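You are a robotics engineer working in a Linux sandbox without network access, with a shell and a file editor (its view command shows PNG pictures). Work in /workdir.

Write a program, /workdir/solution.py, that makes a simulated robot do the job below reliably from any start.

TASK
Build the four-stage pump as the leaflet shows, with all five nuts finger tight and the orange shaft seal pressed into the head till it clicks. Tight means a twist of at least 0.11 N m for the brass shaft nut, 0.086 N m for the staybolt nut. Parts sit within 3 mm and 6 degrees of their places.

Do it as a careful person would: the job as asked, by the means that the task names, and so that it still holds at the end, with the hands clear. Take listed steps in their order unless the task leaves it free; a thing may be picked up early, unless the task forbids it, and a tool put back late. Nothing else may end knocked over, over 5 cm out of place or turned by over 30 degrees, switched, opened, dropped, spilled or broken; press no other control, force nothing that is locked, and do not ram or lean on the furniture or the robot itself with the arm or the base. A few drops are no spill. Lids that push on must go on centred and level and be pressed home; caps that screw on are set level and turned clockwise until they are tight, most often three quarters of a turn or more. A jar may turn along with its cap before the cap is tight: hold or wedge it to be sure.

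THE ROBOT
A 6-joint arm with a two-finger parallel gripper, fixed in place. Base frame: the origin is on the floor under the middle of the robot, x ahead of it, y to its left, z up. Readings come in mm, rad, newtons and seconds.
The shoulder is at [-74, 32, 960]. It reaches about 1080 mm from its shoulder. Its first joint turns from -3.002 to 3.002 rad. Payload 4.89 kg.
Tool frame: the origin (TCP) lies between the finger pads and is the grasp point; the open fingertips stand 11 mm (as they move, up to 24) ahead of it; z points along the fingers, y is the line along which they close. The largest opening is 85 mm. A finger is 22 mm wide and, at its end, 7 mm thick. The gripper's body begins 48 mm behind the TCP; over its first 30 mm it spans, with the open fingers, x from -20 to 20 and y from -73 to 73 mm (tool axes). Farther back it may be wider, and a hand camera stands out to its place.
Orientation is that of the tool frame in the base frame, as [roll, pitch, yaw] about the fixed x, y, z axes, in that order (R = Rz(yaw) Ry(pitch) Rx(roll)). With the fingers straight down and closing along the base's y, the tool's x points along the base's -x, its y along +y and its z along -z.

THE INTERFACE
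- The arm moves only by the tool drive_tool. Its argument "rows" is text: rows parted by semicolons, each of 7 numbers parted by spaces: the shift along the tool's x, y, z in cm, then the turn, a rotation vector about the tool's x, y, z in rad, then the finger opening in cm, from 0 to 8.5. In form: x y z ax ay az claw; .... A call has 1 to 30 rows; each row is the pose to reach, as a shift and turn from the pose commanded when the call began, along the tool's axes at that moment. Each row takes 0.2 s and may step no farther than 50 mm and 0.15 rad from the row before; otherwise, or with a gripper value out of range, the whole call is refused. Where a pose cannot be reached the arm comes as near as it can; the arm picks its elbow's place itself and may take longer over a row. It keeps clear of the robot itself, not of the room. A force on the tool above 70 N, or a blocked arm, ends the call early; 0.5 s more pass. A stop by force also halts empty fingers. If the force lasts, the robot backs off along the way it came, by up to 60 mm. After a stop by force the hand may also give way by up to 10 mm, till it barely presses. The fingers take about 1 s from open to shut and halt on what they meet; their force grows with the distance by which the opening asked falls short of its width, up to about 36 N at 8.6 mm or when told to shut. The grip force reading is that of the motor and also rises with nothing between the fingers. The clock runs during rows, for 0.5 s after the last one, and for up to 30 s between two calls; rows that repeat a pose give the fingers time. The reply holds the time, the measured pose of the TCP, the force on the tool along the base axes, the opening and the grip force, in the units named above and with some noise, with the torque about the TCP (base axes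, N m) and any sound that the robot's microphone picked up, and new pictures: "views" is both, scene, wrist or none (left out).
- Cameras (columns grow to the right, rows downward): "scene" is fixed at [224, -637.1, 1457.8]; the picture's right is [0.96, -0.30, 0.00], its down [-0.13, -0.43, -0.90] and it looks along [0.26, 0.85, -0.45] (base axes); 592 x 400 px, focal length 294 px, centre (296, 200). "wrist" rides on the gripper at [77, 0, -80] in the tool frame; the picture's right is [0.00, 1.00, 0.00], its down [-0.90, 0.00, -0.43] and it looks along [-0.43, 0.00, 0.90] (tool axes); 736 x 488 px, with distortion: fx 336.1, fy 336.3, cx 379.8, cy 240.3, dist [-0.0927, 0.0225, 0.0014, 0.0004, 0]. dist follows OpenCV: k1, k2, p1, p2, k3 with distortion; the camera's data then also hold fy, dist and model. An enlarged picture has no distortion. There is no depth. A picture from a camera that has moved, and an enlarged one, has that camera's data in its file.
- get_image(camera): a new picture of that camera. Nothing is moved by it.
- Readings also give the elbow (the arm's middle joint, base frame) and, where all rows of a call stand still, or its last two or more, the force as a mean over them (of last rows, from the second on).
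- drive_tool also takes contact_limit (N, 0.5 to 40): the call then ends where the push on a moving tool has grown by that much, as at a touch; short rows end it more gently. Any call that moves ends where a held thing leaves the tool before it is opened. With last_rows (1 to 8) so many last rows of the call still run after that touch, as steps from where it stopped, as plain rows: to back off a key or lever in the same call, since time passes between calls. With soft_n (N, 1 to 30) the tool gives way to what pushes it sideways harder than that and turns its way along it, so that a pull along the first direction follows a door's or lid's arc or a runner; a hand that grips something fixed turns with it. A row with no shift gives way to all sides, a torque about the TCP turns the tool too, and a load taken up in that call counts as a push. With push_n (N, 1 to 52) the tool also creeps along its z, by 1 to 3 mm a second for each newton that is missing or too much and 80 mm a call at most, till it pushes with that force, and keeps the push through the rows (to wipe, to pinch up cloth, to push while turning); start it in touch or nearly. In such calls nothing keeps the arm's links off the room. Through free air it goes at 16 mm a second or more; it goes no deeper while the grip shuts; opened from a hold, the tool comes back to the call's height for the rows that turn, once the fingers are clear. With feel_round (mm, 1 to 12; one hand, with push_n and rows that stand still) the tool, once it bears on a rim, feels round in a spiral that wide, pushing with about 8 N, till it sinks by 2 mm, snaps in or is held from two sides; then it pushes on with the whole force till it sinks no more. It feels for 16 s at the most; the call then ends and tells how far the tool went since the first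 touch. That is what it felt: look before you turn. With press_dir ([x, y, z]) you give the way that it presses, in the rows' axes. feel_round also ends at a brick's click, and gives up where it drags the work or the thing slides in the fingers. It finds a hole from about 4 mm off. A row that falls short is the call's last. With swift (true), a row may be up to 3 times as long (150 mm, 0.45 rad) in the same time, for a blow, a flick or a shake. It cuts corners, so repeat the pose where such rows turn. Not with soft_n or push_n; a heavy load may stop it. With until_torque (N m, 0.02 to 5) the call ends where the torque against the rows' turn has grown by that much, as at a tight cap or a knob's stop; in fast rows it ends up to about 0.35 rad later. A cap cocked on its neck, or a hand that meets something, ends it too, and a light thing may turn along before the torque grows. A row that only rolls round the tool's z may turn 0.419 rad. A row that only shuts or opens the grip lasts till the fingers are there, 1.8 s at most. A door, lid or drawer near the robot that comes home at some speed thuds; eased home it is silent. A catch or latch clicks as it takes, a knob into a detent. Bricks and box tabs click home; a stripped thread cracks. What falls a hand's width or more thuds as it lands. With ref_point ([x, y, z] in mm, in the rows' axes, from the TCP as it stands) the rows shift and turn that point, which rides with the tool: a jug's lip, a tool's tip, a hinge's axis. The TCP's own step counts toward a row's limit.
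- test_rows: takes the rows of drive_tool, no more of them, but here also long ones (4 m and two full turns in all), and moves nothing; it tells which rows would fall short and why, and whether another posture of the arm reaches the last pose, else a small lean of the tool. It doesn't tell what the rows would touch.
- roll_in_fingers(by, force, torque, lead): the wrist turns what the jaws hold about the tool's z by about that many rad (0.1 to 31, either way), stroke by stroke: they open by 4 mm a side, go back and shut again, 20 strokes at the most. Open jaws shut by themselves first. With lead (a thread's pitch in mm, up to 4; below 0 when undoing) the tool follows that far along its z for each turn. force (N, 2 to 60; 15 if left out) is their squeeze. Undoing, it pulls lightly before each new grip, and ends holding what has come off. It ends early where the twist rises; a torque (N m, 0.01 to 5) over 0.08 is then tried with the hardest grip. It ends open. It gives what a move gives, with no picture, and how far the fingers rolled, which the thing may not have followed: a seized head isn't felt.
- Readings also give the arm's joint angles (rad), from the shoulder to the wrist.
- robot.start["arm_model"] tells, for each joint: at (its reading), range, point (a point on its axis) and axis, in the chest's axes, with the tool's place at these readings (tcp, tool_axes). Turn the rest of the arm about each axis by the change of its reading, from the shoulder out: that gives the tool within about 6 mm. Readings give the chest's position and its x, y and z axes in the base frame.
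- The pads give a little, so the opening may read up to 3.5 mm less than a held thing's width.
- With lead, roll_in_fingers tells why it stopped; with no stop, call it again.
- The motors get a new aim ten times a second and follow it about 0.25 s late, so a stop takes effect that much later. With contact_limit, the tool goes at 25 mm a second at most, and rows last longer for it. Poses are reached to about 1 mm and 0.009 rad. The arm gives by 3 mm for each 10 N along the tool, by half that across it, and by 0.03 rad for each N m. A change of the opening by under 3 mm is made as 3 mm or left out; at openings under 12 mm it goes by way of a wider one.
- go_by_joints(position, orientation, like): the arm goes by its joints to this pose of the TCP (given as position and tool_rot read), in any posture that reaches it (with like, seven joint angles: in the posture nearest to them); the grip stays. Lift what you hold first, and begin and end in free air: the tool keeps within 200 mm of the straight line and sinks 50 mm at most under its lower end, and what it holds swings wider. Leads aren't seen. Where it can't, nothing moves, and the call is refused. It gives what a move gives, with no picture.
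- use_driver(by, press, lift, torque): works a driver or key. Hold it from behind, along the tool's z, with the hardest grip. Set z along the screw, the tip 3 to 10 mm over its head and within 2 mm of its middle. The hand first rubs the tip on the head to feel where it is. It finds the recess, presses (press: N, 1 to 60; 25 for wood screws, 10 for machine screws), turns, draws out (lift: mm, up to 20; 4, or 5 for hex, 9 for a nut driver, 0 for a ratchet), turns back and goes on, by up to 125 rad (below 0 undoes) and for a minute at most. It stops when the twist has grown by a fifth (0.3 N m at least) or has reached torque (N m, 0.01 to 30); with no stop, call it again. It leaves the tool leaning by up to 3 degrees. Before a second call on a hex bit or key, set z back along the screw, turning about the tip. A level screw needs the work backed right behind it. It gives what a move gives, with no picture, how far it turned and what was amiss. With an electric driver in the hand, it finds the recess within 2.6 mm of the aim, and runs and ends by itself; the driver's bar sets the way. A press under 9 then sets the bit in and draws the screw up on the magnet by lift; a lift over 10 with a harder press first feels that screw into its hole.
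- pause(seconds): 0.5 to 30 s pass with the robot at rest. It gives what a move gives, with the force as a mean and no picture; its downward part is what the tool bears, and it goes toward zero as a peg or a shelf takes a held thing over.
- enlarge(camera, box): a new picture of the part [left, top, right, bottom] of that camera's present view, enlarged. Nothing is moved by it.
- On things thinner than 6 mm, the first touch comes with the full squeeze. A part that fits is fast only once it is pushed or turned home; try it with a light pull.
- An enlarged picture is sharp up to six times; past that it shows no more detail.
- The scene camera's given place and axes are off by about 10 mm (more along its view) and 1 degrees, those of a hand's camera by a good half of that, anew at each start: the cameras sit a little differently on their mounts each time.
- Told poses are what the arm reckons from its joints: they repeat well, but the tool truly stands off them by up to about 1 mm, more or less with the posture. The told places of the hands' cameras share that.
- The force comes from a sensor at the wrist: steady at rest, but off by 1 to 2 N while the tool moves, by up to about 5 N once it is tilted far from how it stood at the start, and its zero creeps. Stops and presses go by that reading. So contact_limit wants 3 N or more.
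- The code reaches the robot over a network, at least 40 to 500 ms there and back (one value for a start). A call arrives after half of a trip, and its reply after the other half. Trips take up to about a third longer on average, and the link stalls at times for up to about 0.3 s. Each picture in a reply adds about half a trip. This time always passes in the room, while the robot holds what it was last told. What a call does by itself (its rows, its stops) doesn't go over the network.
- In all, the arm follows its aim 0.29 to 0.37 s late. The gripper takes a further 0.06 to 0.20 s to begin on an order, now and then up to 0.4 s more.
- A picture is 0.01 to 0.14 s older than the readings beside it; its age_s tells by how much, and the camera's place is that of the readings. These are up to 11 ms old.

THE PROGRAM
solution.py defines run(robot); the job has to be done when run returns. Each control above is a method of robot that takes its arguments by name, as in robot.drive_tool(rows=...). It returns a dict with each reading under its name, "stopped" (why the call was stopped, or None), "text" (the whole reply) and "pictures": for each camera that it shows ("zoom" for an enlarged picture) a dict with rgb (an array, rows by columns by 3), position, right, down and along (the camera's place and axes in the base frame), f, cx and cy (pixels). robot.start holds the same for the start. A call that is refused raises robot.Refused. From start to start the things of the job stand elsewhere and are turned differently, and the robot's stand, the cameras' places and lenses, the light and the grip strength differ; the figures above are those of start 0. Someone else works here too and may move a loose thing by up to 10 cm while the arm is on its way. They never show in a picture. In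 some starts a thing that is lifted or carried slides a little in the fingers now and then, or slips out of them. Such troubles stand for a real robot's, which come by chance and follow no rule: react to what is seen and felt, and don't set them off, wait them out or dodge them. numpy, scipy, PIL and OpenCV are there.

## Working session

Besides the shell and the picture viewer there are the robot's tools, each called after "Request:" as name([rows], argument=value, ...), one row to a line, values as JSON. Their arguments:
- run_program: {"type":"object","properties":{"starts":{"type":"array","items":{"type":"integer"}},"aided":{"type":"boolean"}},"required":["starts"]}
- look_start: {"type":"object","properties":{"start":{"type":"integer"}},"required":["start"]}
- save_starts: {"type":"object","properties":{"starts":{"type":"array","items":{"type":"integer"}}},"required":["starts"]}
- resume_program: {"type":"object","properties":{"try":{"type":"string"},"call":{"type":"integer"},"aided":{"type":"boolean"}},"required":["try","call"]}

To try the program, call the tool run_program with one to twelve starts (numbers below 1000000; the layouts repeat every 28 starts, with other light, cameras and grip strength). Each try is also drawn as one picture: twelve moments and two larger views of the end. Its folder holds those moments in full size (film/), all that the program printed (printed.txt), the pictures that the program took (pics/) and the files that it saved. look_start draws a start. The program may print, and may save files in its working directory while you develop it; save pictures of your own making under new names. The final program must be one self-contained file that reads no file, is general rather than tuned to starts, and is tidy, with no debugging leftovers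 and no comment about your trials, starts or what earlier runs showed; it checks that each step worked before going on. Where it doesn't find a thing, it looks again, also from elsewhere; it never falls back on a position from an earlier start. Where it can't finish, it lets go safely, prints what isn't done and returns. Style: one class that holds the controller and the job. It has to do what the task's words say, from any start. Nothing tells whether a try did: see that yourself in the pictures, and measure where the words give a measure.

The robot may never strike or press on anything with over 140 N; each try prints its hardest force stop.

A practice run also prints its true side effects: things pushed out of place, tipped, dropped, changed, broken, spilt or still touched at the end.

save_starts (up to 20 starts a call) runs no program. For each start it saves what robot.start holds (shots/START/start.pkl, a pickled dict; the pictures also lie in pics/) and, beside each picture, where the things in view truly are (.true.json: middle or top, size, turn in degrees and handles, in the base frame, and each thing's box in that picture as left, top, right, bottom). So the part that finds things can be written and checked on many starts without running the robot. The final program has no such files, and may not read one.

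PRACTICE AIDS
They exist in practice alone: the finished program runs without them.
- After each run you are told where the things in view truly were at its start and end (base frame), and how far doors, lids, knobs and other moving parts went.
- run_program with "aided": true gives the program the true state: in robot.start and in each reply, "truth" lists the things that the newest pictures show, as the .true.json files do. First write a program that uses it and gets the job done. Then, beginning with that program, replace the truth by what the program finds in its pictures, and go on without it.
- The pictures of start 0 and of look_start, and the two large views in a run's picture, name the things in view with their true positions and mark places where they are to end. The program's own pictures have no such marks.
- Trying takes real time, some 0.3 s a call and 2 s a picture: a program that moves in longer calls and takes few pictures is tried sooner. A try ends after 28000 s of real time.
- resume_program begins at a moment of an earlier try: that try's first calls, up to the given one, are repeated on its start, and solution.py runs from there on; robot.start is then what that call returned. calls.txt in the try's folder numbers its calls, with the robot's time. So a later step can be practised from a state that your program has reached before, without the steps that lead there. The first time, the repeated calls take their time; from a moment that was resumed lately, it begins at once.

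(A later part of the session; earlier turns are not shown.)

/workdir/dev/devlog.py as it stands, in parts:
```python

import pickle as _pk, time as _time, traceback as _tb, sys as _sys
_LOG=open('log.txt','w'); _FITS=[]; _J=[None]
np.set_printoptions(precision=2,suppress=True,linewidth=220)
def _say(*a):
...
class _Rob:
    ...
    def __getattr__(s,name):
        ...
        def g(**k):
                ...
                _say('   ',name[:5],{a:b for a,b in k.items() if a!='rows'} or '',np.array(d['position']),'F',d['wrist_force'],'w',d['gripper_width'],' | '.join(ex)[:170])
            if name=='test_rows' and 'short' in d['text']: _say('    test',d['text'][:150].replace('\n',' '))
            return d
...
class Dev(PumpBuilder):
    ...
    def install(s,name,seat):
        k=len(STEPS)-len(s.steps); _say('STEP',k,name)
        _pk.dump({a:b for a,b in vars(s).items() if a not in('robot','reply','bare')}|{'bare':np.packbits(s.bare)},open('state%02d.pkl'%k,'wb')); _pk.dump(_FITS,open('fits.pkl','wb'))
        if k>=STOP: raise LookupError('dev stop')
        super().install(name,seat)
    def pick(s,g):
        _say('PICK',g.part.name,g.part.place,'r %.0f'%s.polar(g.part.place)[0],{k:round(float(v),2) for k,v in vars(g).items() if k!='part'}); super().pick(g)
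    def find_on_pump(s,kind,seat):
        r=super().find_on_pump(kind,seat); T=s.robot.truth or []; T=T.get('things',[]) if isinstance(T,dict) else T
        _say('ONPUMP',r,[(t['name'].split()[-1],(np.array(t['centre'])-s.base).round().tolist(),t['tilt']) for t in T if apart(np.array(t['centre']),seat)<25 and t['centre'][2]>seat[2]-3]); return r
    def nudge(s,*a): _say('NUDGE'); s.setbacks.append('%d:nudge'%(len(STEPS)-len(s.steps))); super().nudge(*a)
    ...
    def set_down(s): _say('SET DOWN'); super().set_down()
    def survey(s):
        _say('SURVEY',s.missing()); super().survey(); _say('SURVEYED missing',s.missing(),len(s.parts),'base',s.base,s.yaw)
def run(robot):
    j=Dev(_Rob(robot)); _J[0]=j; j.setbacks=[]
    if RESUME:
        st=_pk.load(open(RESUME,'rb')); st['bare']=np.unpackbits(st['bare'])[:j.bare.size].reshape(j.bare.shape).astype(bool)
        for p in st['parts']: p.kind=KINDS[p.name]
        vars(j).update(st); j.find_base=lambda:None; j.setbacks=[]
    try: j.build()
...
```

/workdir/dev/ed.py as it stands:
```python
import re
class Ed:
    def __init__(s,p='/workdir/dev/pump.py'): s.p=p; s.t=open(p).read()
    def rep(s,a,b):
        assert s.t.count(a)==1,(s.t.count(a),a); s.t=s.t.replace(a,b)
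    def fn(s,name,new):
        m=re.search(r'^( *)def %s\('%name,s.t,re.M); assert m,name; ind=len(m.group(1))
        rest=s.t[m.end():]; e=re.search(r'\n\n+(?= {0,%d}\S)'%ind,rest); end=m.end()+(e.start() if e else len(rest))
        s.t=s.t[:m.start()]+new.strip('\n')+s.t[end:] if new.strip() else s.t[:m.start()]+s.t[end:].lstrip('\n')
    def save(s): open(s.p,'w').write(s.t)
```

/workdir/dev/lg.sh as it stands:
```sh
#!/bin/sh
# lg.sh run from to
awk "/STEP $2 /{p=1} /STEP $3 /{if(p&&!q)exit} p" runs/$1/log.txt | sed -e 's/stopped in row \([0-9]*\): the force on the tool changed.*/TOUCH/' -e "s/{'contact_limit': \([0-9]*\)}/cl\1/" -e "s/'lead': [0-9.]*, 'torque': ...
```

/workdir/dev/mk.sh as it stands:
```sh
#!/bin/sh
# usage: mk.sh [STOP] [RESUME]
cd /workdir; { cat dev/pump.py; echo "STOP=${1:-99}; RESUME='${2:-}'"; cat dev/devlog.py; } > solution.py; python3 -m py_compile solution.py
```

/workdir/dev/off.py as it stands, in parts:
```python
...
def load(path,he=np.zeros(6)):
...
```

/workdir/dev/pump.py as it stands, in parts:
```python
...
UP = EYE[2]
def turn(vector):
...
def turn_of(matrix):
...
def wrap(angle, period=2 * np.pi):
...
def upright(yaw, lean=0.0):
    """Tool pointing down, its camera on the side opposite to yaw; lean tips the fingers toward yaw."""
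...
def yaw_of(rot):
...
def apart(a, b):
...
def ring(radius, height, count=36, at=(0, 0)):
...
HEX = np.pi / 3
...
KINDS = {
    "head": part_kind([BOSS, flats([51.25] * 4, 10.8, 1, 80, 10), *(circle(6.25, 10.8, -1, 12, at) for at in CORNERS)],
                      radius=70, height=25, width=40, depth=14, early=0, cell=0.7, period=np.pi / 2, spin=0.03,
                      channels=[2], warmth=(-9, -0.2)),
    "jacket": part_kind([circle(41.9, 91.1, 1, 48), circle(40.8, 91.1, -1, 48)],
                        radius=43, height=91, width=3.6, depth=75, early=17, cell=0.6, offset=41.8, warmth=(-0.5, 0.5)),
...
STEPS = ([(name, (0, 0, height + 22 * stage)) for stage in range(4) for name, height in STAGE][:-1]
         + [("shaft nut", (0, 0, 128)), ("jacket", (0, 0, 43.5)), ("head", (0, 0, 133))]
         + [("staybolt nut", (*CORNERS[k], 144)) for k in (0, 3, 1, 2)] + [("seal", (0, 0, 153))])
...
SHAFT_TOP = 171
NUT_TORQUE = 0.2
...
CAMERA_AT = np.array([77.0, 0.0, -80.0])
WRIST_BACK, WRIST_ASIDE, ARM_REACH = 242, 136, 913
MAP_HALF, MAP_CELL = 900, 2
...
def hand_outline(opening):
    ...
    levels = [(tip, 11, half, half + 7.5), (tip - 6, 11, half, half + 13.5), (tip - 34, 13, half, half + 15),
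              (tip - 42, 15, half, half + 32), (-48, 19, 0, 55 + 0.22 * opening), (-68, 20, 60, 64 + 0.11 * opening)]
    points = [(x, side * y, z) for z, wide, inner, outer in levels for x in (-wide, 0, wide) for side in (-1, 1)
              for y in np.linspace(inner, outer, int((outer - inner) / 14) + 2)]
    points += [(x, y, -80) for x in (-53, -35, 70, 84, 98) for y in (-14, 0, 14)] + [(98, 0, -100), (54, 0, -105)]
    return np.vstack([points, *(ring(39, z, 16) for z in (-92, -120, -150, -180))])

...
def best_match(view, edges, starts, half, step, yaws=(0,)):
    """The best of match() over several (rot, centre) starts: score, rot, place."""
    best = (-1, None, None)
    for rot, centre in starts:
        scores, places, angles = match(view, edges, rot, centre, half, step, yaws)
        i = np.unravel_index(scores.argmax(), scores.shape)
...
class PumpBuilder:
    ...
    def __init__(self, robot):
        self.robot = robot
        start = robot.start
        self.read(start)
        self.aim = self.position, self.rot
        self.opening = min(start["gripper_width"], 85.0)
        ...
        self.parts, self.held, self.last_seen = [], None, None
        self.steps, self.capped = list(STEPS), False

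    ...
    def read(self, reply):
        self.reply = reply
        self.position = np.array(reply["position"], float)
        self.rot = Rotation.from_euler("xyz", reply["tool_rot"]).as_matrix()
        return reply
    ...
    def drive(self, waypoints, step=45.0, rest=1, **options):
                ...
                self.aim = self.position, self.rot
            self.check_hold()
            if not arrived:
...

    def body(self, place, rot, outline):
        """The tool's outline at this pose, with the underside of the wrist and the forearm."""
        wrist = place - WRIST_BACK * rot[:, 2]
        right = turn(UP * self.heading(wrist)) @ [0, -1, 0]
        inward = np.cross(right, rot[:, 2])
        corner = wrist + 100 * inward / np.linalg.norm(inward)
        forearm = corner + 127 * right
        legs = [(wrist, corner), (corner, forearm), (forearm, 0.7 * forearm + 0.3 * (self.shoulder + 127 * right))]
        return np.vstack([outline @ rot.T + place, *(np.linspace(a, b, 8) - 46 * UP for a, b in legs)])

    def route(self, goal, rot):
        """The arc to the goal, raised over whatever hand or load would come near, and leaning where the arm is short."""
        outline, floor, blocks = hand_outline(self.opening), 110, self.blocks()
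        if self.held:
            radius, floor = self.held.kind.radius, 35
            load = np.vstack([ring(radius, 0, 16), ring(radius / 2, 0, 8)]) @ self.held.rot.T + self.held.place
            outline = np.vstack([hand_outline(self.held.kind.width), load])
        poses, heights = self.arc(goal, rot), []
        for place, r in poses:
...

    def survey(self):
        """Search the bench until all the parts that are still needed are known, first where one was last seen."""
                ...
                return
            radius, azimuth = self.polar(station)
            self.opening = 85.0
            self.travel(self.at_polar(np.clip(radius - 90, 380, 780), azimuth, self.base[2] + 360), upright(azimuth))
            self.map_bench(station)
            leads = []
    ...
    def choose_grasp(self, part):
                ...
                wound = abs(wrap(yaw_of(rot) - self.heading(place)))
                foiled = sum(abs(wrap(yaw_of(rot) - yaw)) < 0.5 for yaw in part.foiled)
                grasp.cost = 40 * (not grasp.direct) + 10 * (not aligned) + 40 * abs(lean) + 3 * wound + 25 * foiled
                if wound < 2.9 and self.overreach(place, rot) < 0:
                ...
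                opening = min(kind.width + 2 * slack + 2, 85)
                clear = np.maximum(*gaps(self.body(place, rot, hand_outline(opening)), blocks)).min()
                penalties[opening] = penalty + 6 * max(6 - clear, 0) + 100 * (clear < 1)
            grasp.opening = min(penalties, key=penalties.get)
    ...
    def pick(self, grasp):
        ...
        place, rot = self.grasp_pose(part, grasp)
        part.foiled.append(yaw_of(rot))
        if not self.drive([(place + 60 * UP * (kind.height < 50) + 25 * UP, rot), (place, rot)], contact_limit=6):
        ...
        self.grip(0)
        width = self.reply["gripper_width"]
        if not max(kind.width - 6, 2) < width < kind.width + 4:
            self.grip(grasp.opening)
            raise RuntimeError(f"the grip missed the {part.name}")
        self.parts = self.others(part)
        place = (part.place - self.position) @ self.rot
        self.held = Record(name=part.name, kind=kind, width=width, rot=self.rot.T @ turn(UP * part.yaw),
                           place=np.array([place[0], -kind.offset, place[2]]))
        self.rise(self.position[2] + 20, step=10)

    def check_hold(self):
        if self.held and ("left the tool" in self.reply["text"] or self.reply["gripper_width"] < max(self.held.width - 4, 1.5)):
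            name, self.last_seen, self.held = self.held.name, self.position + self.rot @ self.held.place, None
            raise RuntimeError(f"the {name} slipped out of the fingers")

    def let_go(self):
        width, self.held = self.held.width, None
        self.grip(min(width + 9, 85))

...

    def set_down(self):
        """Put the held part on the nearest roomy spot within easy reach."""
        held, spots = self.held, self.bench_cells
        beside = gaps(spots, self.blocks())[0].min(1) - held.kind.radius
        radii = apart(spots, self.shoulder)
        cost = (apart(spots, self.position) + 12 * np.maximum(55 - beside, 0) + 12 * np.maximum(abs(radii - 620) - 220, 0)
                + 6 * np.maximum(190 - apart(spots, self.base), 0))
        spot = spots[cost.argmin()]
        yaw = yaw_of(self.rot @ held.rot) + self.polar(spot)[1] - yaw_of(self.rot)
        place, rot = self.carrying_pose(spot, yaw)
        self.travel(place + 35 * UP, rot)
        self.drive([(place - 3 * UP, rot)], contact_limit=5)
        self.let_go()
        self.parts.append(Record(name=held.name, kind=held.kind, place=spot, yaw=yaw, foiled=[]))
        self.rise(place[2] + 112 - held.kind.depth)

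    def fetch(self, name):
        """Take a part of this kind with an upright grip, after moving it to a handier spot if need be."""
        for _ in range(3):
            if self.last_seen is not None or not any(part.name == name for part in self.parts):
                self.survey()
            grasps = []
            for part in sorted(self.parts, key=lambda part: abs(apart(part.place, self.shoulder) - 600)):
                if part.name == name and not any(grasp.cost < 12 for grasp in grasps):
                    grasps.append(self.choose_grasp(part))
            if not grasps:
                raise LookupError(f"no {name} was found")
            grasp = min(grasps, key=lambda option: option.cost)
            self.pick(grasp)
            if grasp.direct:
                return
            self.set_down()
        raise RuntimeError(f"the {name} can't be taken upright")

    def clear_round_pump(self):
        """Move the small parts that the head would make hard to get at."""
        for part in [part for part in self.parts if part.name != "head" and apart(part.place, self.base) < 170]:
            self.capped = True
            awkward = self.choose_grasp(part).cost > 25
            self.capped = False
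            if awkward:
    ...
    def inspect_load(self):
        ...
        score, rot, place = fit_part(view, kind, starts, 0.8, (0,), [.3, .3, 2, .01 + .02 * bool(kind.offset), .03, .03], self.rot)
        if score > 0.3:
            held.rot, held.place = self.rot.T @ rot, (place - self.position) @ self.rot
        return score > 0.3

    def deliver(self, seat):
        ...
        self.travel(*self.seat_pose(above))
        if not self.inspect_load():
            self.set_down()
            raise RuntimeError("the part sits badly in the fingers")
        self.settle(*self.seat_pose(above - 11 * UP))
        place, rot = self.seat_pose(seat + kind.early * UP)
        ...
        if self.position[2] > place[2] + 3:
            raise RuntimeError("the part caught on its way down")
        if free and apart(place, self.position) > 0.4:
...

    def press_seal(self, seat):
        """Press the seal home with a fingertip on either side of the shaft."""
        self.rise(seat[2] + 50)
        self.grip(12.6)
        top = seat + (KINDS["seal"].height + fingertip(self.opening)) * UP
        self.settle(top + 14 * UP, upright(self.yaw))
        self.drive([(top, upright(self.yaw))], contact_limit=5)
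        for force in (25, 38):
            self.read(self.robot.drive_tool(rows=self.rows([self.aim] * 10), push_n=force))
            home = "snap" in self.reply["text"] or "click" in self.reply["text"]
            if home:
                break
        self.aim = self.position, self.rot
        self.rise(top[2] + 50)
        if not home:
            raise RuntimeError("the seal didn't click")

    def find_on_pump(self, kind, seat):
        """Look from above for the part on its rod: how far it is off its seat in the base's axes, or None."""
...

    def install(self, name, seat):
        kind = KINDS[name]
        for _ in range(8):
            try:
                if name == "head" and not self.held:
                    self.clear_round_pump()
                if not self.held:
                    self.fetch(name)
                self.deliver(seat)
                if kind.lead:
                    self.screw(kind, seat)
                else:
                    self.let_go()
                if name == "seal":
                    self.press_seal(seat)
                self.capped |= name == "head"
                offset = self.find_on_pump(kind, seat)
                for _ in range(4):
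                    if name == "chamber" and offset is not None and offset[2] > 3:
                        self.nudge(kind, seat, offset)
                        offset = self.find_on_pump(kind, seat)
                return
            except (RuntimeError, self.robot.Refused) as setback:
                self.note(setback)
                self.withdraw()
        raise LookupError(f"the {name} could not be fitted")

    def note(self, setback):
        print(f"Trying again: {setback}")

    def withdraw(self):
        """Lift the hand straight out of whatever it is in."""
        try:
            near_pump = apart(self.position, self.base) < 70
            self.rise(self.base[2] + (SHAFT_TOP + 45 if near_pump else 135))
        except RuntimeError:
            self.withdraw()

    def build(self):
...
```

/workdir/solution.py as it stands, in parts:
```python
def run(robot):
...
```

View /workdir/out/a.png

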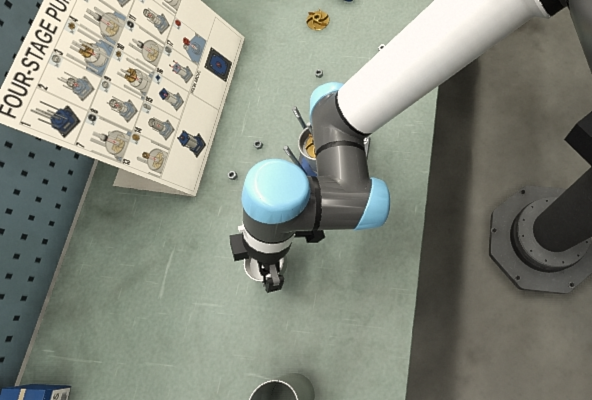

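```bash
cd /workdir && cp dev/pump.py dev/pump_022.py && python3 - <<'E'
import sys; sys.path.insert(0,'dev')
from ed import Ed
e=Ed()
e.rep("""    points += [(x, y, -80) for x in (-53, -35, 70, 84, 98) for y in (-14, 0, 14)] + [(98, 0, -100), (54, 0, -105)]
    return np.vstack([points, *(ring(39, z, 16) for z in (-92, -120, -150, -180))])""",
"""    points += [(x, y, -80) for x in (-54, -46, 70, 77, 84, 91, 98) for y in range(-14, 15, 7)] + [(98, 0, -100), (54, 0, -105)]
    return np.vstack([points, *(ring(39, z, 32) for z in (-92, -120, -150, -180))])""")
e.rep("for y in np.linspace(inner, outer, int((outer - inner) / 14) + 2)]","for y in np.linspace(inner, outer, int((outer - inner) / 9) + 2)]")
e.rep("(-48, 19, 0, 55 + 0.22 * opening), (-68, 20, 60, 64 + 0.11 * opening)]","(-48, 19, 0, 55 + 0.22 * opening), (-68, 20, 0, 64 + 0.11 * opening)]")
e.fn('body','''
    def body(self, place, rot, outline):
        """The tool's outline at this pose, with the undersides of the wrist's housings and of the forearm."""
        wrist = place - WRIST_BACK * rot[:, 2]
        right = turn(UP * self.heading(wrist)) @ [0, -1, 0]
        inward = np.cross(rot[:, 2], right) / np.linalg.norm(np.cross(rot[:, 2], right))
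        corner = wrist + 100 * inward
        forearm = corner + 127 * right
        bend = np.sqrt(max(ARM_LINK ** 2 - np.linalg.norm(forearm - self.shoulder) ** 2 / 4, 0))
        elbow = (forearm + self.shoulder) / 2 + 0.8 * bend * UP
        legs = [(wrist, corner + 30 * inward), (corner, forearm + 30 * right), (forearm, (forearm + 2 * elbow) / 3)]
        spine = np.vstack([np.linspace(a, b, 9) for a, b in legs])
        underside = np.vstack([ring(16, -54, 4), ring(35, -48, 7), ring(50, -28, 9)])
        return np.vstack([outline @ rot.T + place, *(spine[:, None] + underside)])

    def clearance(self, place, rot, opening, blocks):
        return np.maximum(*gaps(self.body(place, rot, hand_outline(opening)), blocks)).min()
''')
e.rep("WRIST_BACK, WRIST_ASIDE, ARM_REACH = 242, 136, 913","WRIST_BACK, WRIST_ASIDE, ARM_LINK, ARM_REACH = 242, 136, 408, 913")
e.rep("clear = np.maximum(*gaps(self.body(place, rot, hand_outline(opening)), blocks)).min()","clear = self.clearance(place, rot, opening, blocks)")
e.rep("100 * (clear < 1)","100 * (clear < 2.5) + 100 * (clear < 0)")
e.rep("""                foiled = sum(abs(wrap(yaw_of(rot) - yaw)) < 0.5 for yaw in part.foiled)
""","""                foiled = sum(0.1 / (0.1 + np.linalg.norm(turn_of(rot.T @ tried))) for tried in part.foiled)
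""")
e.rep("3 * wound + 25 * foiled","3 * wound + 60 * foiled")
e.rep("part.foiled.append(yaw_of(rot))","part.foiled.append(rot)")
e.rep("""            self.grip(grasp.opening)
            raise RuntimeError(f"the grip missed the {part.name}")
        self.parts = self.others(part)
""","""            self.grip(grasp.opening)
            self.last_seen = part.place
            raise RuntimeError(f"the grip missed the {part.name}")
""")
e.rep("""        width = self.reply["gripper_width"]
        if not max""","""        self.parts, width = self.others(part), self.reply["gripper_width"]
        if not max""")
e.rep("kind=kind, width=width, rot=self.rot.T @ turn(UP * part.yaw),\n                           place=np.array([place[0], -kind.offset, place[2]]))",
      "kind=kind, width=width, tries=3 * grasp.direct,\n                           rot=self.rot.T @ turn(UP * part.yaw), place=np.array([place[0], -kind.offset, place[2]]))")
e.fn('check_hold','''
    def check_hold(self):
        held = self.held
        if held and ("left the tool" in self.reply["text"] or self.reply["gripper_width"] < max(held.width - 4, 1.5)):
            self.held, self.last_seen = None, self.position + self.rot @ held.place
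            self.on_pump = held.name == self.steps[0][0] and apart(self.last_seen, self.on_base(self.steps[0][1])) < 60
            raise RuntimeError(f"the {held.name} slipped out of the fingers")
''')
e.rep("self.steps, self.capped = list(STEPS), False","self.steps, self.on_pump, self.capped = list(STEPS), False, False")
e.fn('set_down','''
    def set_down(self):
        """Put the held part on the nearest roomy spot within easy reach."""
        held, spots, blocks = self.held, self.bench_cells, self.blocks()
        beside = gaps(spots, blocks)[0].min(1) - held.kind.radius
        radii = apart(spots, self.shoulder)
        cost = (apart(spots, self.position) + 12 * np.maximum(55 - beside, 0) + 12 * np.maximum(abs(radii - 620) - 220, 0)
                + 6 * np.maximum(190 - apart(spots, self.base), 0))
        for spot in spots[cost.argsort()[:1500:3]]:
            yaw = yaw_of(self.rot @ held.rot) + self.polar(spot)[1] - yaw_of(self.rot)
            place, rot = self.carrying_pose(spot, yaw)
            if self.clearance(place, rot, held.width + 9, blocks) > 14 and self.reachable(self.route(place, rot)):
                break
        else:
            raise LookupError(f"there is no room for the {held.name}")
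        self.travel(place + 35 * UP, rot)
        self.drive([(place - 3 * UP, rot)], contact_limit=5)
        if self.position[2] > place[2] + 22:
            self.bench_cells = spots[apart(spots, spot) > 50]
            raise RuntimeError(f"something is in the way of the {held.name}")
        self.let_go()
        self.parts.append(Record(name=held.name, kind=held.kind, place=spot, yaw=yaw, foiled=[]))
        self.rise(place[2] + 112 - held.kind.depth)
''')
e.fn('fetch','''
    def fetch(self, name):
        """Hold a part of this kind with an upright grip, after moving it to a handier spot if need be."""
        for _ in range(4):
            if self.held and self.held.name == name and self.held.tries:
                return
            if self.held:
                self.set_down()
            if self.last_seen is not None:
                self.survey()
            for swing in (0, 1.3, -1.3):
                if not any(part.name == name for part in self.parts):
                    self.survey(swing)
            if name == "head":
                self.clear_round_pump()
            grasps = []
            for part in sorted(self.parts, key=lambda part: abs(apart(part.place, self.shoulder) - 600)):
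                if part.name == name and not any(grasp.cost < 12 for grasp in grasps):
                    grasps.append(self.choose_grasp(part))
            if not grasps:
                raise LookupError(f"no {name} was found")
            self.pick(min(grasps, key=lambda option: option.cost))
        raise RuntimeError(f"the {name} can't be taken upright")
''')
e.rep("def survey(self):","def survey(self, swing=0.0):")
e.rep("""            radius, azimuth = self.polar(station)
            self.opening = 85.0
            self.travel(self.at_polar(np.clip(radius - 90, 380, 780), azimuth, self.base[2] + 360), upright(azimuth))
""","""            azimuth = self.polar(station)[1] + swing
            radius, bearing = self.polar(station + 90 * upright(azimuth)[:, 0])
            self.opening = 85.0
            self.travel(self.at_polar(np.clip(radius, 380, 780), bearing, self.base[2] + 360), upright(azimuth))
""")
e.rep("""        if score > 0.3:
            held.rot, held.place = self.rot.T @ rot, (place - self.position) @ self.rot
        return score > 0.3
""","""        if score < 0.22:
            held.tries = 0
            raise RuntimeError(f"the {held.name} sits badly in the fingers")
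        held.rot, held.place = self.rot.T @ rot, (place - self.position) @ self.rot
""")
e.rep("""        if not self.inspect_load():
            self.set_down()
            raise RuntimeError("the part sits badly in the fingers")
""","""        self.held.tries -= 1
        self.inspect_load()
""")
e.rep('raise RuntimeError("the part caught on its way down")','raise RuntimeError(f"the {self.held.name} caught on its way down")')
e.fn('roll','''
    def roll(self, kind, by):
        """Turn the nut between the fingers by so much, or till it is tight: how far it went, and whether it is tight."""
        turned = 0.0
        for _ in range(5):
            reply = self.read(self.robot.roll_in_fingers(by=min(by - turned, 31), lead=kind.lead, torque=NUT_TORQUE))
            self.aim, self.opening = (self.position, self.rot), reply["gripper_width"]
            turned += reply["fingers rolled"]
            if reply["stopped"] or turned > by - 0.6:
                break
        return turned, "rose to the torque" in reply["text"]
''')
e.fn('screw','''
    def start_nut(self, kind, seat):
        """Start the held nut, centre the hand on the thread and run the nut down till it almost bears."""
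        self.held = None
        self.roll(kind, 3)
        self.settle(np.r_[seat[:2], self.position[2]], upright(yaw_of(self.rot)))
        self.roll(kind, (kind.early - 0.6) / kind.lead * 2 * np.pi - 3)

    def turn_nut(self, kind, seat, found, by):
        """Take a nut that is on its thread by its flats and turn it on."""
        rot = upright(self.yaw + wrap(found.yaw - self.yaw, HEX))
        place = seat + (found.offset[2] + kind.depth + 1 + fingertip(kind.width)) * UP
        self.opening = kind.width + 12
        self.travel(place + 25 * UP, rot)
        self.settle(place + 12 * UP, rot)
        if not self.drive([(place, rot)], contact_limit=5) and self.position[2] > place[2] + 3:
            raise RuntimeError("the fingers were stopped above the nut")
        return self.roll(kind, by)

    def tighten(self, name):
        """Tighten the nuts of this kind crosswise, round after round, till none of them turns any more."""
        kind, seats = KINDS[name], [self.on_base(seat) for other, seat in STEPS if other == name]
        firm = 0
        for seat in seats * 4:
            turned, tight = self.turn_nut(kind, seat, self.find_on_pump(name, seat), 15)
            firm = 0 if not tight else firm + 1 if turned < 0.8 else 1
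            if firm == max(len(seats), 2):
                return
        raise RuntimeError(f"a {name} didn't get tight")
''')
e.fn('press_seal','''
    def press_seal(self, seat):
        """Press the seal home with a fingertip on either side of the shaft; False if it didn't click."""
        self.rise(seat[2] + 50)
        self.opening = 12.6
        top = seat + (KINDS["seal"].height + fingertip(self.opening)) * UP
        self.travel(top + 25 * UP, upright(self.yaw))
        self.settle(top + 14 * UP, upright(self.yaw))
        self.drive([(top, upright(self.yaw))], contact_limit=5)
        for force in (25, 38):
            self.read(self.robot.drive_tool(rows=self.rows([self.aim] * 10), push_n=force))
            self.aim = self.position, self.rot
            if "snap" in self.reply["text"] or self.position[2] < top[2]:
                return True
        return False
''')
e.fn('find_on_pump','''
    def find_on_pump(self, name, seat):
        """Look from above for the part on its rod: its yaw, and how far it is off its seat in the base's axes."""
        kind = KINDS[name]
        self.rise(self.base[2] + SHAFT_TOP + 40)
        self.opening = max(self.opening, 50.0)
        for swing in (0, 1.5, -1.5):
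            rot = upright(self.yaw + swing)
            self.travel(np.r_[seat[:2], self.base[2] + SHAFT_TOP + 45] + 25 * rot[:, 0], rot)
            view = self.look_at_part(kind, seat, margin=8, above=15)
            starts = [(turn(UP * self.yaw), seat + rise * UP) for rise in np.arange(-3, 18, 0.75 if kind.lead else 1.5)]
            play = 6 if name == "chamber" else 0.7
            yaws = kind.yaws if kind.period == HEX else (0,)
            score, rot, place = fit_part(view, kind, starts, play, yaws, [play / 2, play / 2, 3, .03, .03, .05])
            if score > 0.42:
                return Record(offset=(place - seat) @ self.base_rot(), yaw=yaw_of(rot))
        if self.on_pump:
            self.on_pump, self.last_seen = False, seat
        raise RuntimeError(f"the {name} isn't on the pump")
''')
e.fn('install','''
    def install(self, name, seat):
        """Put a part on, unless it is on already, and see that it is down on its seat."""
        kind = KINDS[name]
        if not self.on_pump:
            self.fetch(name)
            self.deliver(seat)
            self.on_pump = True
            if kind.lead:
                self.start_nut(kind, seat)
            else:
                self.let_go()
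        found = self.find_on_pump(name, seat)
        self.last_seen = None
        if name == "seal":
            if not self.press_seal(seat):
                raise RuntimeError("the seal didn't click")
            found = self.find_on_pump(name, seat)
        for _ in range(4):
            if found.offset[2] < 3.2:
                return
            if kind.lead:
                self.turn_nut(kind, seat, found, (found.offset[2] - 1.5) / kind.lead * 2 * np.pi)
            elif name == "chamber":
                self.nudge(kind, seat, found.offset)
            found = self.find_on_pump(name, seat)
        raise RuntimeError(f"the {name} isn't down on its seat")

    def persist(self, action, *arguments):
        """Carry out a step, beginning it anew after each setback."""
        for _ in range(10):
            try:
                return action(*arguments)
            except (RuntimeError, self.robot.Refused) as setback:
                self.note(setback)
                self.withdraw()
        raise LookupError("the same step went wrong again and again")
''')
e.fn('build','''
    def give_up(self, trouble):
        """Put down whatever is held, get clear and tell what is left to do."""
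        try:
            if self.held:
                self.persist(lambda: self.held and self.set_down())
            if self.base is not None:
                self.withdraw()
        except (LookupError, self.robot.Refused) as further:
            print(f"The hand could not get clear: {further}.")
        print(f"Stopped: {trouble}. Not done: {', '.join(name for name, _ in self.steps)}.")

    def build(self):
        try:
            self.find_base()
            self.persist(self.survey)
            while self.steps:
                name, seat = self.steps[0]
                self.persist(self.install, name, self.on_base(seat))
                self.on_pump, self.capped = False, self.capped or name == "head"
                if KINDS[name].lead and self.steps[1][0] != name:
                    self.persist(self.tighten, name)
                self.steps.pop(0)
            self.rise(self.base[2] + 300)
            print("The pump is built.")
        except (LookupError, self.robot.Refused) as trouble:
            self.give_up(trouble)
''')
e.save()
E
python3 - <<'E'
import re
p='/workdir/dev/devlog.py'; t=open(p).read()
t=t.replace("""    def find_on_pump(s,kind,seat):
        r=super().find_on_pump(kind,seat); T=s.robot.truth or []; T=T.get('things',[]) if isinstance(T,dict) else T
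        _say('ONPUMP',r,[(t['name'].split()[-1],(np.array(t['centre'])-s.base).round().tolist(),t['tilt']) for t in T if apart(np.array(t['centre']),seat)<25 and t['centre'][2]>seat[2]-3]); return r""",
"""    def find_on_pump(s,name,seat):
        r=super().find_on_pump(name,seat); T=s.robot.truth or []; T=T.get('things',[]) if isinstance(T,dict) else T
        _say('ONPUMP',r.offset,'yaw %.1f'%np.degrees(wrap(r.yaw,HEX)),[(t['name'].split()[-1],(np.array(t['centre'])-s.base).round().tolist(),t['tilt']) for t in T if apart(np.array(t['centre']),seat)<25 and t['centre'][2]>seat[2]-3 and name in t['name']]); return r
    def tighten(s,name): _say('TIGHTEN'); super().tighten(name)
    def identify(s,name,place):
        n=len(s.parts); super().identify(name,place)
        T=s.robot.truth or []; T=T.get('things',[]) if isinstance(T,dict) else T
        for t in T:
            if t.get('tilt',0)>8 and 'leaflet' not in t['name'] and str(t) not in _ODD: _ODD.add(str(t)); _say('TILTED',t['name'],(np.array(t['centre'])-s.base)@s.base_rot(),t['tilt'])""")
t=t.replace("_J=[None]","_J=[None]; _ODD=set()")
t=t.replace("""    def survey(s):
        _say('SURVEY',s.missing()); super().survey();""","""    def survey(s,swing=0.0):
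        _say('SURVEY',s.missing(),swing); super().survey(swing);""")
t=t.replace("""        _pk.dump({a:b""","""        if not _os.path.exists('state%02d.pkl'%k): _pk.dump({a:b""").replace("import pickle as _pk,","import os as _os, pickle as _pk,")
t=t.replace("""            if name=='test_rows'""","""            if 'leant' in d['text']: _J[0].setbacks.append('LEANT@%d'%s.n)
            if name=='test_rows'""")
t=t.replace("""    j=Dev(_Rob(robot)); _J[0]=j; j.setbacks=[]
    if RESUME:
""","""    if RESUME and 'wrist' not in robot.start.get('pictures',{}):
        r=robot.get_image(camera='wrist'); robot.start={**robot.start,**r,'arm_model':{'point':[[60,0,0]]}}
    j=Dev(_Rob(robot)); _J[0]=j; j.setbacks=[]
    if RESUME:
""").replace("vars(j).update(st); j.find_base","[st.pop(k) for k in ('position','rot','aim')]; st['opening']=j.opening; vars(j).update(st); j.find_base")
open(p,'w').write(t)
E
dev/mk.sh; grep -n "fingers rolled" -r dev/*.py | head -5; grep -rn "STEP 14" runs/022_start5/log.txt
```

```text
dev/pump.py:801:            turned += reply["fingers rolled"]
363: 345  788.5 STEP 14 staybolt nut
```

```bash
cd /workdir && dev/mk.sh 99 /workdir/runs/022_start5/state14.pkl
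```

```text
(no output)
```

Request:
resume_program(try="022_start5", call=345, aided=true)

```text
start 5: the program crashed; ended at 789 s after 1 calls; force stops 0; side effects: none; picture: runs/025_start5/film.png
truly, at the start (base frame, mm): stage chamber middle [383.0, 485.0, 753.0], turned 89.0 degrees; stage impeller middle [496.0, 366.0, 746.0], turned 52.0 degrees; spacer sleeve middle [421.0, 716.0, 745.0], turned 179.0 degrees; stage chamber middle [523.0, 815.0, 753.0], turned -133.0 degrees; stage impeller middle [998.0, 247.0, 746.0], turned 53.0 degrees; spacer sleeve middle [384.0, 752.0, 745.0], turned -108.0 degrees; stage chamber middle [476.0, 662.0, 753.0], turned 134.0 degrees; stage impeller middle [903.0, 340.0, 746.0], turned -130.0 degrees; spacer sleeve middle [333.0, 660.0, 745.0], turned 35.0 degrees; stage chamber middle [663.0, 653.0, 753.0], turned -167.0 degrees; stage impeller middle [692.0, 456.0, 746.0], turned 133.0 degrees; outer jacket middle [344.0, 852.0, 786.0], turned -103.0 degrees; pump head middle [832.0, 476.0, 752.0], turned 64.0 degrees; staybolt nut middle [864.0, 246.0, 745.0], turned -165.0 degrees; staybolt nut middle [714.0, 560.0, 745.0], turned 152.0 degrees; staybolt nut middle [729.0, 297.0, 745.0], turned 71.0 degrees
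truly, at the end (base frame, mm): outer jacket middle [576.0, 506.0, 829.0], turned -129.0 degrees; pump head middle [576.0, 505.0, 885.0], turned 45.0 degrees; staybolt nut middle [864.0, 246.0, 745.0], turned -165.0 degrees; staybolt nut middle [729.0, 297.0, 745.0], turned 71.0 degrees; staybolt nut middle [632.0, 335.0, 745.0], turned -139.0 degrees; leaflet middle [753.0, 859.0, 873.0], turned -47.0 degrees
[]
Traceback (most recent call last):
  File "solution.py", line 1030, in run
    try: j.build()
         ~~~~~~~^^
  File "solution.py", line 950, in build
    self.persist(self.install, name, self.on_base(seat))
    ~~~~~~~~~~~~^^^^^^^^^^^^^^^^^^^^^^^^^^^^^^^^^^^^^^^^
  File "solution.py", line 916, in persist
    return action(*arguments)
  File "solution.py", line 1002, in install
    if not _os.path.exists('state%02d.pkl'%k): _pk.dump({a:b for a,b in vars(s).items() if a not in('robot','reply','bare')}|{'bare':np.packbits(s.bare)},open('state%02d.pkl'%k,'wb')); _pk.dump(_FITS,open('fits.pkl','wb'))
                                               ~~~~~~~~^^^^^^^^^^^^^^^^^^^^^^^^^^^^^^^^^^^^^^^^^^^^^^^^^^^^^^^^^^^^^^^^^^^^^^^^^^^^^^^^^^^^^^^^^^^^^^^^^^^^^^^^^^^^^^^^^^^^^^^^^^^^^^^^
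AttributeError: Can't get local object 'run.<locals>.<lambda>'
```

```bash
cd /workdir; dev/lg.sh 025_start5 14 19 | grep -v "drive \[" | cut -c1-170
```

```text
 0 788.7 STEP 14 staybolt nut
```

```bash
cd /workdir && sed -i "s/if a not in('robot','reply','bare')/if a not in('robot','reply','bare','find_base')/" dev/devlog.py && dev/mk.sh 99 /workdir/runs/022_start5/state14.pkl && grep -c find_base solution.py && ls runs | tail -3
```

```text
4
023_start5
024_start6
025_start5
```

Request:
resume_program(try="022_start5", call=345, aided=true)

```text
start 5: the program ran to its end; ended at 1671 s after 152 calls; force stops 0; side effects: none; picture: runs/026_start5/film.png
truly, at the start (base frame, mm): stage chamber middle [383.0, 485.0, 753.0], turned 89.0 degrees; stage impeller middle [496.0, 366.0, 746.0], turned 52.0 degrees; spacer sleeve middle [421.0, 716.0, 745.0], turned 179.0 degrees; stage chamber middle [523.0, 815.0, 753.0], turned -133.0 degrees; stage impeller middle [998.0, 247.0, 746.0], turned 53.0 degrees; spacer sleeve middle [384.0, 752.0, 745.0], turned -108.0 degrees; stage chamber middle [476.0, 662.0, 753.0], turned 134.0 degrees; stage impeller middle [903.0, 340.0, 746.0], turned -130.0 degrees; spacer sleeve middle [333.0, 660.0, 745.0], turned 35.0 degrees; stage chamber middle [663.0, 653.0, 753.0], turned -167.0 degrees; stage impeller middle [692.0, 456.0, 746.0], turned 133.0 degrees; outer jacket middle [344.0, 852.0, 786.0], turned -103.0 degrees; pump head middle [832.0, 476.0, 752.0], turned 64.0 degrees; staybolt nut middle [864.0, 246.0, 745.0], turned -165.0 degrees; staybolt nut middle [714.0, 560.0, 745.0], turned 152.0 degrees; staybolt nut middle [729.0, 297.0, 745.0], turned 71.0 degrees
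truly, at the end (base frame, mm): outer jacket middle [576.0, 506.0, 829.0], turned -129.0 degrees; pump head middle [576.0, 506.0, 884.0], turned 45.0 degrees; orange shaft seal middle [576.0, 506.0, 897.0], turned -41.0 degrees; staybolt nut middle [576.0, 562.0, 889.0], turned 3.0 degrees; staybolt nut middle [576.0, 449.0, 889.0], turned 17.0 degrees; staybolt nut middle [520.0, 506.0, 889.0], turned -86.0 degrees; staybolt nut middle [633.0, 506.0, 889.0], turned -22.0 degrees
The pump is built.
[]
```

```bash
cd /workdir; dev/lg.sh $(ls runs | tail -1) 14 19 | grep -v "drive \[" | cut -c1-170
```

```text
 0 788.7 STEP 14 staybolt nut
 1 788.7 PICK staybolt nut [631.59 335.8 740.06] r 663 {'swing': 0.0, 'lean': 0.0, 'direct': 1.0, 'cost': 1.17, 'opening': 32.9}
 3 792.4 fit sight staybolt nut 0.99 [632.06 336.22 740.05] d [ 0.47 0.42 -0.01] turn [0. 0. 0.01]
 4 792.4 drive cl6 [632. 336.6 766.7] F [0.4, 0.0, 0.6] w 32.4 
 8 805.1 fit inspect_load staybolt nut 0.98 [632.23 506.09 925.94] d [ 0.09 0.01 -0.08] turn [-0.08 0.13 0.01]
 10 806.8 drive cl6 [632.7 505.8 918.9] F [0.4, 0.0, 0.8] w 16.8 TOUCH
 11 809.0 roll_ {'by': 3.0, } [632.8 506. 918.3] F [0.1, -0.5, 0.1] w 26.4 fingers rolled: 3.002 | strokes: 3
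 15 829.1 roll_ {'by': 27.997047515419293, } [632.9 505.8 913.9] F [0.5, -0.3, -0.2] w 26.4 fingers rolled: 17.628 | strokes: 7
 16 891.2 roll_ {'by': 10.369047515419293, } [632.7 505.7 911.2] F [0.7, -0.5, -0.4] w 26.4 fingers rolled: 10.367 | strokes: 5
 19 943.9 fit find_on_pump staybolt nut 0.98 [631.66 505.49 886.3 ] d [-0.33 -0.25 3.74] turn [-0.6 0.66 21.61]
 19 943.9 ONPUMP [-0.05 -0.41 2.24] yaw 6.4 [('nut', [58.0, 0.0, 150.0], 0)]
 19 943.9 STEP 15 staybolt nut
 20 943.9 PICK staybolt nut [728.87 297.05 740.06] r 732 {'swing': 0.0, 'lean': 0.0, 'direct': 1.0, 'cost': 0.13, 'opening': 32.9}
 22 948.3 fit sight staybolt nut 0.98 [729.16 297.9 740.05] d [ 0.3 0.84 -0. ] turn [0. 0. 0.07]
 23 948.3 drive cl6 [728.9 298.1 766.7] F [0.9, -0.6, -0.1] w 33.2 
 27 961.6 fit inspect_load staybolt nut 0.99 [518.83 506.28 925.8 ] d [-0.68 0.37 0.55] turn [-0.13 -0.62 0.1 ]
 29 963.3 drive cl6 [518.9 505.2 918.9] F [1.7, -0.6, 4.5] w 16.8 
 30 965.3 roll_ {'by': 3.0, } [520. 506.2 918.3] F [1.0, -0.2, -0.5] w 26.4 fingers rolled: 3.002 | strokes: 3
 33 984.2 roll_ {'by': 27.997047515419293, } [519.7 506. 914.1] F [0.5, -0.1, -0.6] w 26.4 fingers rolled: 17.628 | strokes: 7
 34 1046.0 roll_ {'by': 10.369047515419293, } [519.3 505.7 913. ] F [1.3, -0.4, -0.2] w 26.4 fingers rolled: 10.367 | strokes: 5
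 37 1098.3 fit find_on_pump staybolt nut 0.98 [519.34 506.45 884.94] d [0.48 0.25 2.38] turn [-0.08 0.18 23.16]
 37 1098.3 ONPUMP [0.16 0.52 0.88] yaw 7.9 [('nut', [-55.0, 0.0, 150.0], 0)]
 37 1098.3 STEP 16 staybolt nut
 38 1098.3 PICK staybolt nut [864.18 246.75 740.06] r 841 {'swing': 0.0, 'lean': 0.0, 'direct': 1.0, 'cost': 0.34, 'opening': 32.9}
 40 1104.2 fit sight staybolt nut 0.98 [863.79 247.11 740.05] d [-0.39 0.36 -0. ] turn [0. 0. 0.38]
 41 1104.2 drive cl6 [863.4 246.9 767. ] F [0.9, -0.8, 0.3] w 33.2 
 45 1119.2 fit inspect_load staybolt nut 0.98 [575.37 562.67 925.72] d [-0.37 0.48 -0.07] turn [-0.03 0.04 0.29]
 49 1123.3 drive cl6 [575.6 561.7 919.5] F [1.2, -0.1, 0.2] w 16.8 TOUCH
 50 1125.4 roll_ {'by': 3.0, } [576.6 562.3 919.1] F [1.0, -0.4, -0.3] w 26.4 fingers rolled: 3.002 | strokes: 3
 52 1143.0 roll_ {'by': 27.997047515419293, } [576.3 562.6 915. ] F [0.6, -0.1, -0.5] w 26.0 fingers rolled: 17.628 | strokes: 7
 53 1205.4 roll_ {'by': 10.369047515419293, } [576.3 562.6 912.8] F [1.2, -0.3, -0.4] w 26.0 fingers rolled: 10.367 | strokes: 5
 56 1258.4 fit find_on_pump staybolt nut 0.97 [575.35 562.33 886.23] d [-0.3 -0.22 3.67] turn [-0.58 0.6 21.59]
 56 1258.4 ONPUMP [-0.06 -0.37 2.17] yaw 6.4 [('nut', [1.0, 56.0, 150.0], 0)]
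 56 1258.4 STEP 17 staybolt nut
 58 1258.4 PICK staybolt nut [713.86 560.32 740.06] r 861 {'swing': 5.24, 'lean': 0.0, 'direct': 1.0, 'cost': 3.14, 'opening': 32.9}
 60 1264.0 fit sight staybolt nut 0.99 [713.15 560.54 740.05] d [-0.7 0.22 -0. ] turn [0. 0. 0.34]
 61 1264.0 drive cl6 [713.6 560.7 767.3] F [0.7, -0.6, 0.1] w 33.2 
 65 1278.0 fit inspect_load staybolt nut 0.99 [574.98 449.66 926.06] d [-0.52 0.24 -0.31] turn [ 0.01 0.03 -0.02]
 67 1279.7 drive cl6 [575.8 449.2 919.4] F [0.9, -0.1, 0.6] w 16.8 TOUCH
 68 1281.7 roll_ {'by': 3.0, } [576.1 449.6 918.7] F [0.5, -0.2, -0.3] w 26.4 fingers rolled: 3.002 | strokes: 3
 71 1301.3 roll_ {'by': 27.997047515419293, } [576.5 449.8 915.3] F [0.6, -0.7, -0.4] w 26.0 fingers rolled: 17.628 | strokes: 7
 72 1363.4 roll_ {'by': 10.369047515419293, } [576.6 449.3 913.1] F [0.3, 0.2, -0.9] w 26.0 fingers rolled: 10.367 | strokes: 5
 75 1415.9 fit find_on_pump staybolt nut 0.98 [575.91 449.44 885.25] d [0.72 0.04 2.69] turn [-0.32 0.17 23.12]
 75 1415.9 ONPUMP [0.48 0.53 1.19] yaw 7.9 [('nut', [1.0, -57.0, 150.0], 0)]
 75 1415.9 TIGHTEN
 77 1418.8 fit find_on_pump staybolt nut 0.98 [631.72 505.45 886.24] d [-0.27 -0.3 3.68] turn [-0.5 0.72 21.55]
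 77 1418.8 ONPUMP [ 0.02 -0.4 2.18] yaw 6.3 [('nut', [58.0, 0.0, 150.0], 0)]
 80 1423.1 drive cl5 [631.5 505.8 914. ] F [0.5, 0.0, 0.0] w 29.2 
 81 1424.6 roll_ {'by': 15.0, } [632.9 506. 912.5] F [-0.3, -0.2, -0.6] w 26.4 fingers rolled: 4.189 | strokes: 4 | stopped: the twist at the wrist rose to the torque ask
 84 1454.5 fit find_on_pump staybolt nut 0.98 [518.89 505.62 886.15] d [ 0.03 -0.58 3.59] turn [-0.55 0.49 23.34]
 84 1454.5 ONPUMP [ 0.44 -0.39 2.09] yaw 8.1 [('nut', [-55.0, 0.0, 150.0], 0)]
 87 1458.8 drive cl5 [519. 505.8 913.8] F [0.4, -0.2, 0.0] w 29.2 
 88 1460.3 roll_ {'by': 15.0, } [519.4 506.9 913.4] F [0.3, -0.5, -0.3] w 26.8 fingers rolled: 2.443 | strokes: 4 | stopped: the twist at the wrist rose to the torque ask
 91 1492.4 fit find_on_pump staybolt nut 0.98 [576.03 562.89 884.93] d [0.38 0.35 2.37] turn [-0.15 0.1 21.88]
 91 1492.4 ONPUMP [0.02 0.51 0.87] yaw 6.7 [('nut', [1.0, 56.0, 150.0], 0)]
 94 1496.7 drive cl5 [575.5 562.7 912.7] F [0.7, -0.3, -0.1] w 28.8 
 95 1498.2 roll_ {'by': 15.0, } [576.2 562.5 911.9] F [0.5, -0.3, -0.9] w 26.4 fingers rolled: 4.014 | strokes: 4 | stopped: the twist at the wrist rose to the torque ask
 98 1528.0 fit find_on_pump staybolt nut 0.98 [575.88 449.48 885.34] d [0.68 0.07 2.78] turn [-0.2 0.17 23.33]
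 98 1528.0 ONPUMP [0.43 0.54 1.28] yaw 8.1 [('nut', [1.0, -57.0, 150.0], 0)]
 103 1534.8 drive cl5 [574.9 449.3 913.8] F [0.4, 0.4, 0.1] w 29.2 
 104 1536.3 roll_ {'by': 15.0, } [576.2 449.6 913.2] F [0.3, 0.2, -0.7] w 26.0 fingers rolled: 3.735 | strokes: 4 | stopped: the twist at the wrist rose to the torque ask
 107 1564.9 fit find_on_pump staybolt nut 0.96 [632.36 506.17 884.27] d [0.37 0.43 1.72] turn [-0.23 0.35 52.84]
 107 1564.9 ONPUMP [-0.04 0.56 0.22] yaw -22.4 [('nut', [58.0, 0.0, 149.0], 0)]
 112 1571.2 drive cl5 [631.6 505.2 912.2] F [0.4, 0.1, -0.1] w 29.2 
 113 1572.7 roll_ {'by': 15.0, } [631.6 505.2 912.2] F [0.8, 0.0, -0.3] w 26.4 fingers rolled: 0.017 | strokes: 2 | stopped: the twist at the wrist rose to the torque ask
 116 1589.0 fit find_on_pump staybolt nut 0.98 [519.54 506.23 883.91] d [0.69 0.03 1.36] turn [-0.15 0.08 2.6 ]
 116 1589.0 ONPUMP [ 0.46 0.51 -0.14] yaw -12.6 [('nut', [-55.0, 0.0, 149.0], 0)]
 119 1592.6 drive cl5 [518.7 506.3 911.7] F [0.3, 0.2, 0.0] w 29.2 
 120 1594.2 roll_ {'by': 15.0, } [519.3 505.9 911.8] F [0.4, 0.1, -0.3] w 26.4 fingers rolled: 0.157 | strokes: 2 | stopped: the twist at the wrist rose to the torque ask
 123 1610.1 fit find_on_pump staybolt nut 0.98 [575.95 562.99 884.02] d [0.3 0.45 1.46] turn [-0.26 0.08 22.51]
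 123 1610.1 ONPUMP [-0.11 0.53 -0.04] yaw 7.3 [('nut', [1.0, 56.0, 149.0], 0)]
 126 1614.4 drive cl5 [575.3 562.6 912.1] F [0.1, -0.2, 0.2] w 29.2 
 127 1616.0 roll_ {'by': 15.0, } [576. 562.4 912.1] F [0.8, 0.2, 0.0] w 26.4 fingers rolled: 0.017 | strokes: 2 | stopped: the twist at the wrist rose to the torque asked
 127 1628.1 STEP 18 seal
 128 1628.1 PICK seal [861.38 180.42 740.06] r 821 {'swing': 0.0, 'lean': 0.0, 'direct': 1.0, 'cost': 0.17, 'opening': 39.9}
 130 1633.7 fit sight seal 0.90 [861.8 180.81 740.07] d [0.43 0.39 0.01] turn [0. 0. 0.]
 131 1633.7 drive cl6 [861.7 180.8 767.9] F [0.4, -0.1, 0.1] w 40.4 
 135 1648.0 fit inspect_load seal 0.59 [576.16 506.44 926.34] d [ 0.06 0.15 -0.08] turn [-0.05 -0.31 -0. ]
 139 1652.2 drive cl12 [575.2 505.9 923.6] F [0.4, 0.0, 0.2] w 24.0 
 139 1654.0 LETGO seal [ -0.1 -0.35 155.58] held [ 0.14 0.15 27.96]
 143 1658.5 fit find_on_pump seal 0.81 [575.34 505.93 893.8 ] d [-0.08 -0.04 0.74] turn [ 0.56 -0.47 0. ]
 143 1658.5 ONPUMP [-0.03 -0.08 0.74] yaw -15.2 [('seal', [1.0, 0.0, 158.0], 0)]
 146 1661.9 drive cl5 [575.7 506.1 927.8] F [0.3, 0.3, 0.0] w 12.4 
 147 1663.5 drive {'push_n': 25} [575.7 506. 926.5] F [-3.8, -2.7, 25.6] w 12.8 heard: snap
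 150 1669.2 fit find_on_pump seal 0.84 [574.97 505.74 893.19] d [-0.45 -0.23 0.14] turn [ 0.01 -0.45 -0. ]
 150 1669.2 ONPUMP [-0.15 -0.49 0.14] yaw -15.2 [('seal', [1.0, 0.0, 157.0], 0)]
```

```bash
cd /workdir && python3 - <<'E'
import sys; sys.path.insert(0,'dev')
from ed import Ed
e=Ed()
e.rep("""        self.reply = reply
""","""        self.reply = reply
        self.clicked |= "snap" in reply["text"]
""")
e.rep("""        start = robot.start
        self.read(start)
""","""        self.steps, self.on_pump, self.capped, self.clicked = list(STEPS), False, False, False
        start = robot.start
        self.read(start)
""")
e.rep("""None, None
        self.steps, self.on_pump, self.capped = list(STEPS), False, False
""","""None, None
""")
e.fn('press_seal','''
    def press_seal(self, seat):
        """Press the seal in till it clicks, with a fingertip on either side of the shaft."""
        self.opening = 12.6
        top = seat + (KINDS["seal"].height + fingertip(self.opening)) * UP
        self.travel(top + 25 * UP, upright(self.yaw))
        self.settle(top + 14 * UP, upright(self.yaw))
        self.drive([(top, upright(self.yaw))], contact_limit=5)
        for force in (25, 38):
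            self.read(self.robot.drive_tool(rows=self.rows([self.aim] * 10), push_n=force))
            self.aim = self.position, self.rot
            if self.clicked:
                return
        raise RuntimeError("the seal didn't click")
''')
e.rep("""            if not self.press_seal(seat):
                raise RuntimeError("the seal didn't click")
""","""            self.press_seal(seat)
""")
e.rep("""            self.fetch(name)
            self.deliver(seat)
""","""            self.fetch(name)
            self.clicked = False
            self.deliver(seat)
""")
e.rep("if found.offset[2] < 3.2:","if found.offset[2] < (4.2 if kind.lead else 3.2):")
e.save()
p='/workdir/dev/devlog.py'; t=open(p).read()
t=t.replace("""        if k>=STOP: raise LookupError('dev stop')
""","""        if k>=STOP: raise LookupError('dev stop')
        if PRE and k in PRE and k not in _ODD:
            _ODD.add(k); s.pre(name,seat)
""").replace("    def tighten(s,name):","""    def pre(s,name,seat):
        kind=KINDS[name]; rot=upright(s.yaw); s.opening=max(s.opening,50.); s.travel(np.r_[seat[:2],s.base[2]+SHAFT_TOP+45]+25*rot[:,0],rot)
        view=s.look_at_part(kind,seat,margin=8,above=15)
        starts=[(turn(UP*s.yaw),seat+rise*UP) for rise in np.arange(-3,18,0.75 if kind.lead else 1.5)]; play=6 if name=='chamber' else 0.7
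        fit_part(view,kind,starts,play,kind.yaws if kind.period==HEX else (0,),[play/2,play/2,3,.03,.03,.05])
    def tighten(s,name):""").replace("_J=[None];","PRE=(0,3,4,5,9,10,11,12,13,15,18); _J=[None];")
open(p,'w').write(t)
E
python3 -c "
import pickle;print(repr(pickle.load(open('/workdir/shots/6/start.pkl','rb'))['text'][:200]))"; dev/mk.sh
```

```text
'time: 0.0\nposition: [475.8, 431.7, 1102.7]\ntool_rot: [-3.142, 0.0, 3.141]\nwrist_force: [0.0, 0.0, 0.0]\ntorque: [0.0, 0.0, 0.0]\ngripper_width: 85.1\ngripper_force: 0.1\njoint angles: [0.578, 0.222, 0.0, '
```

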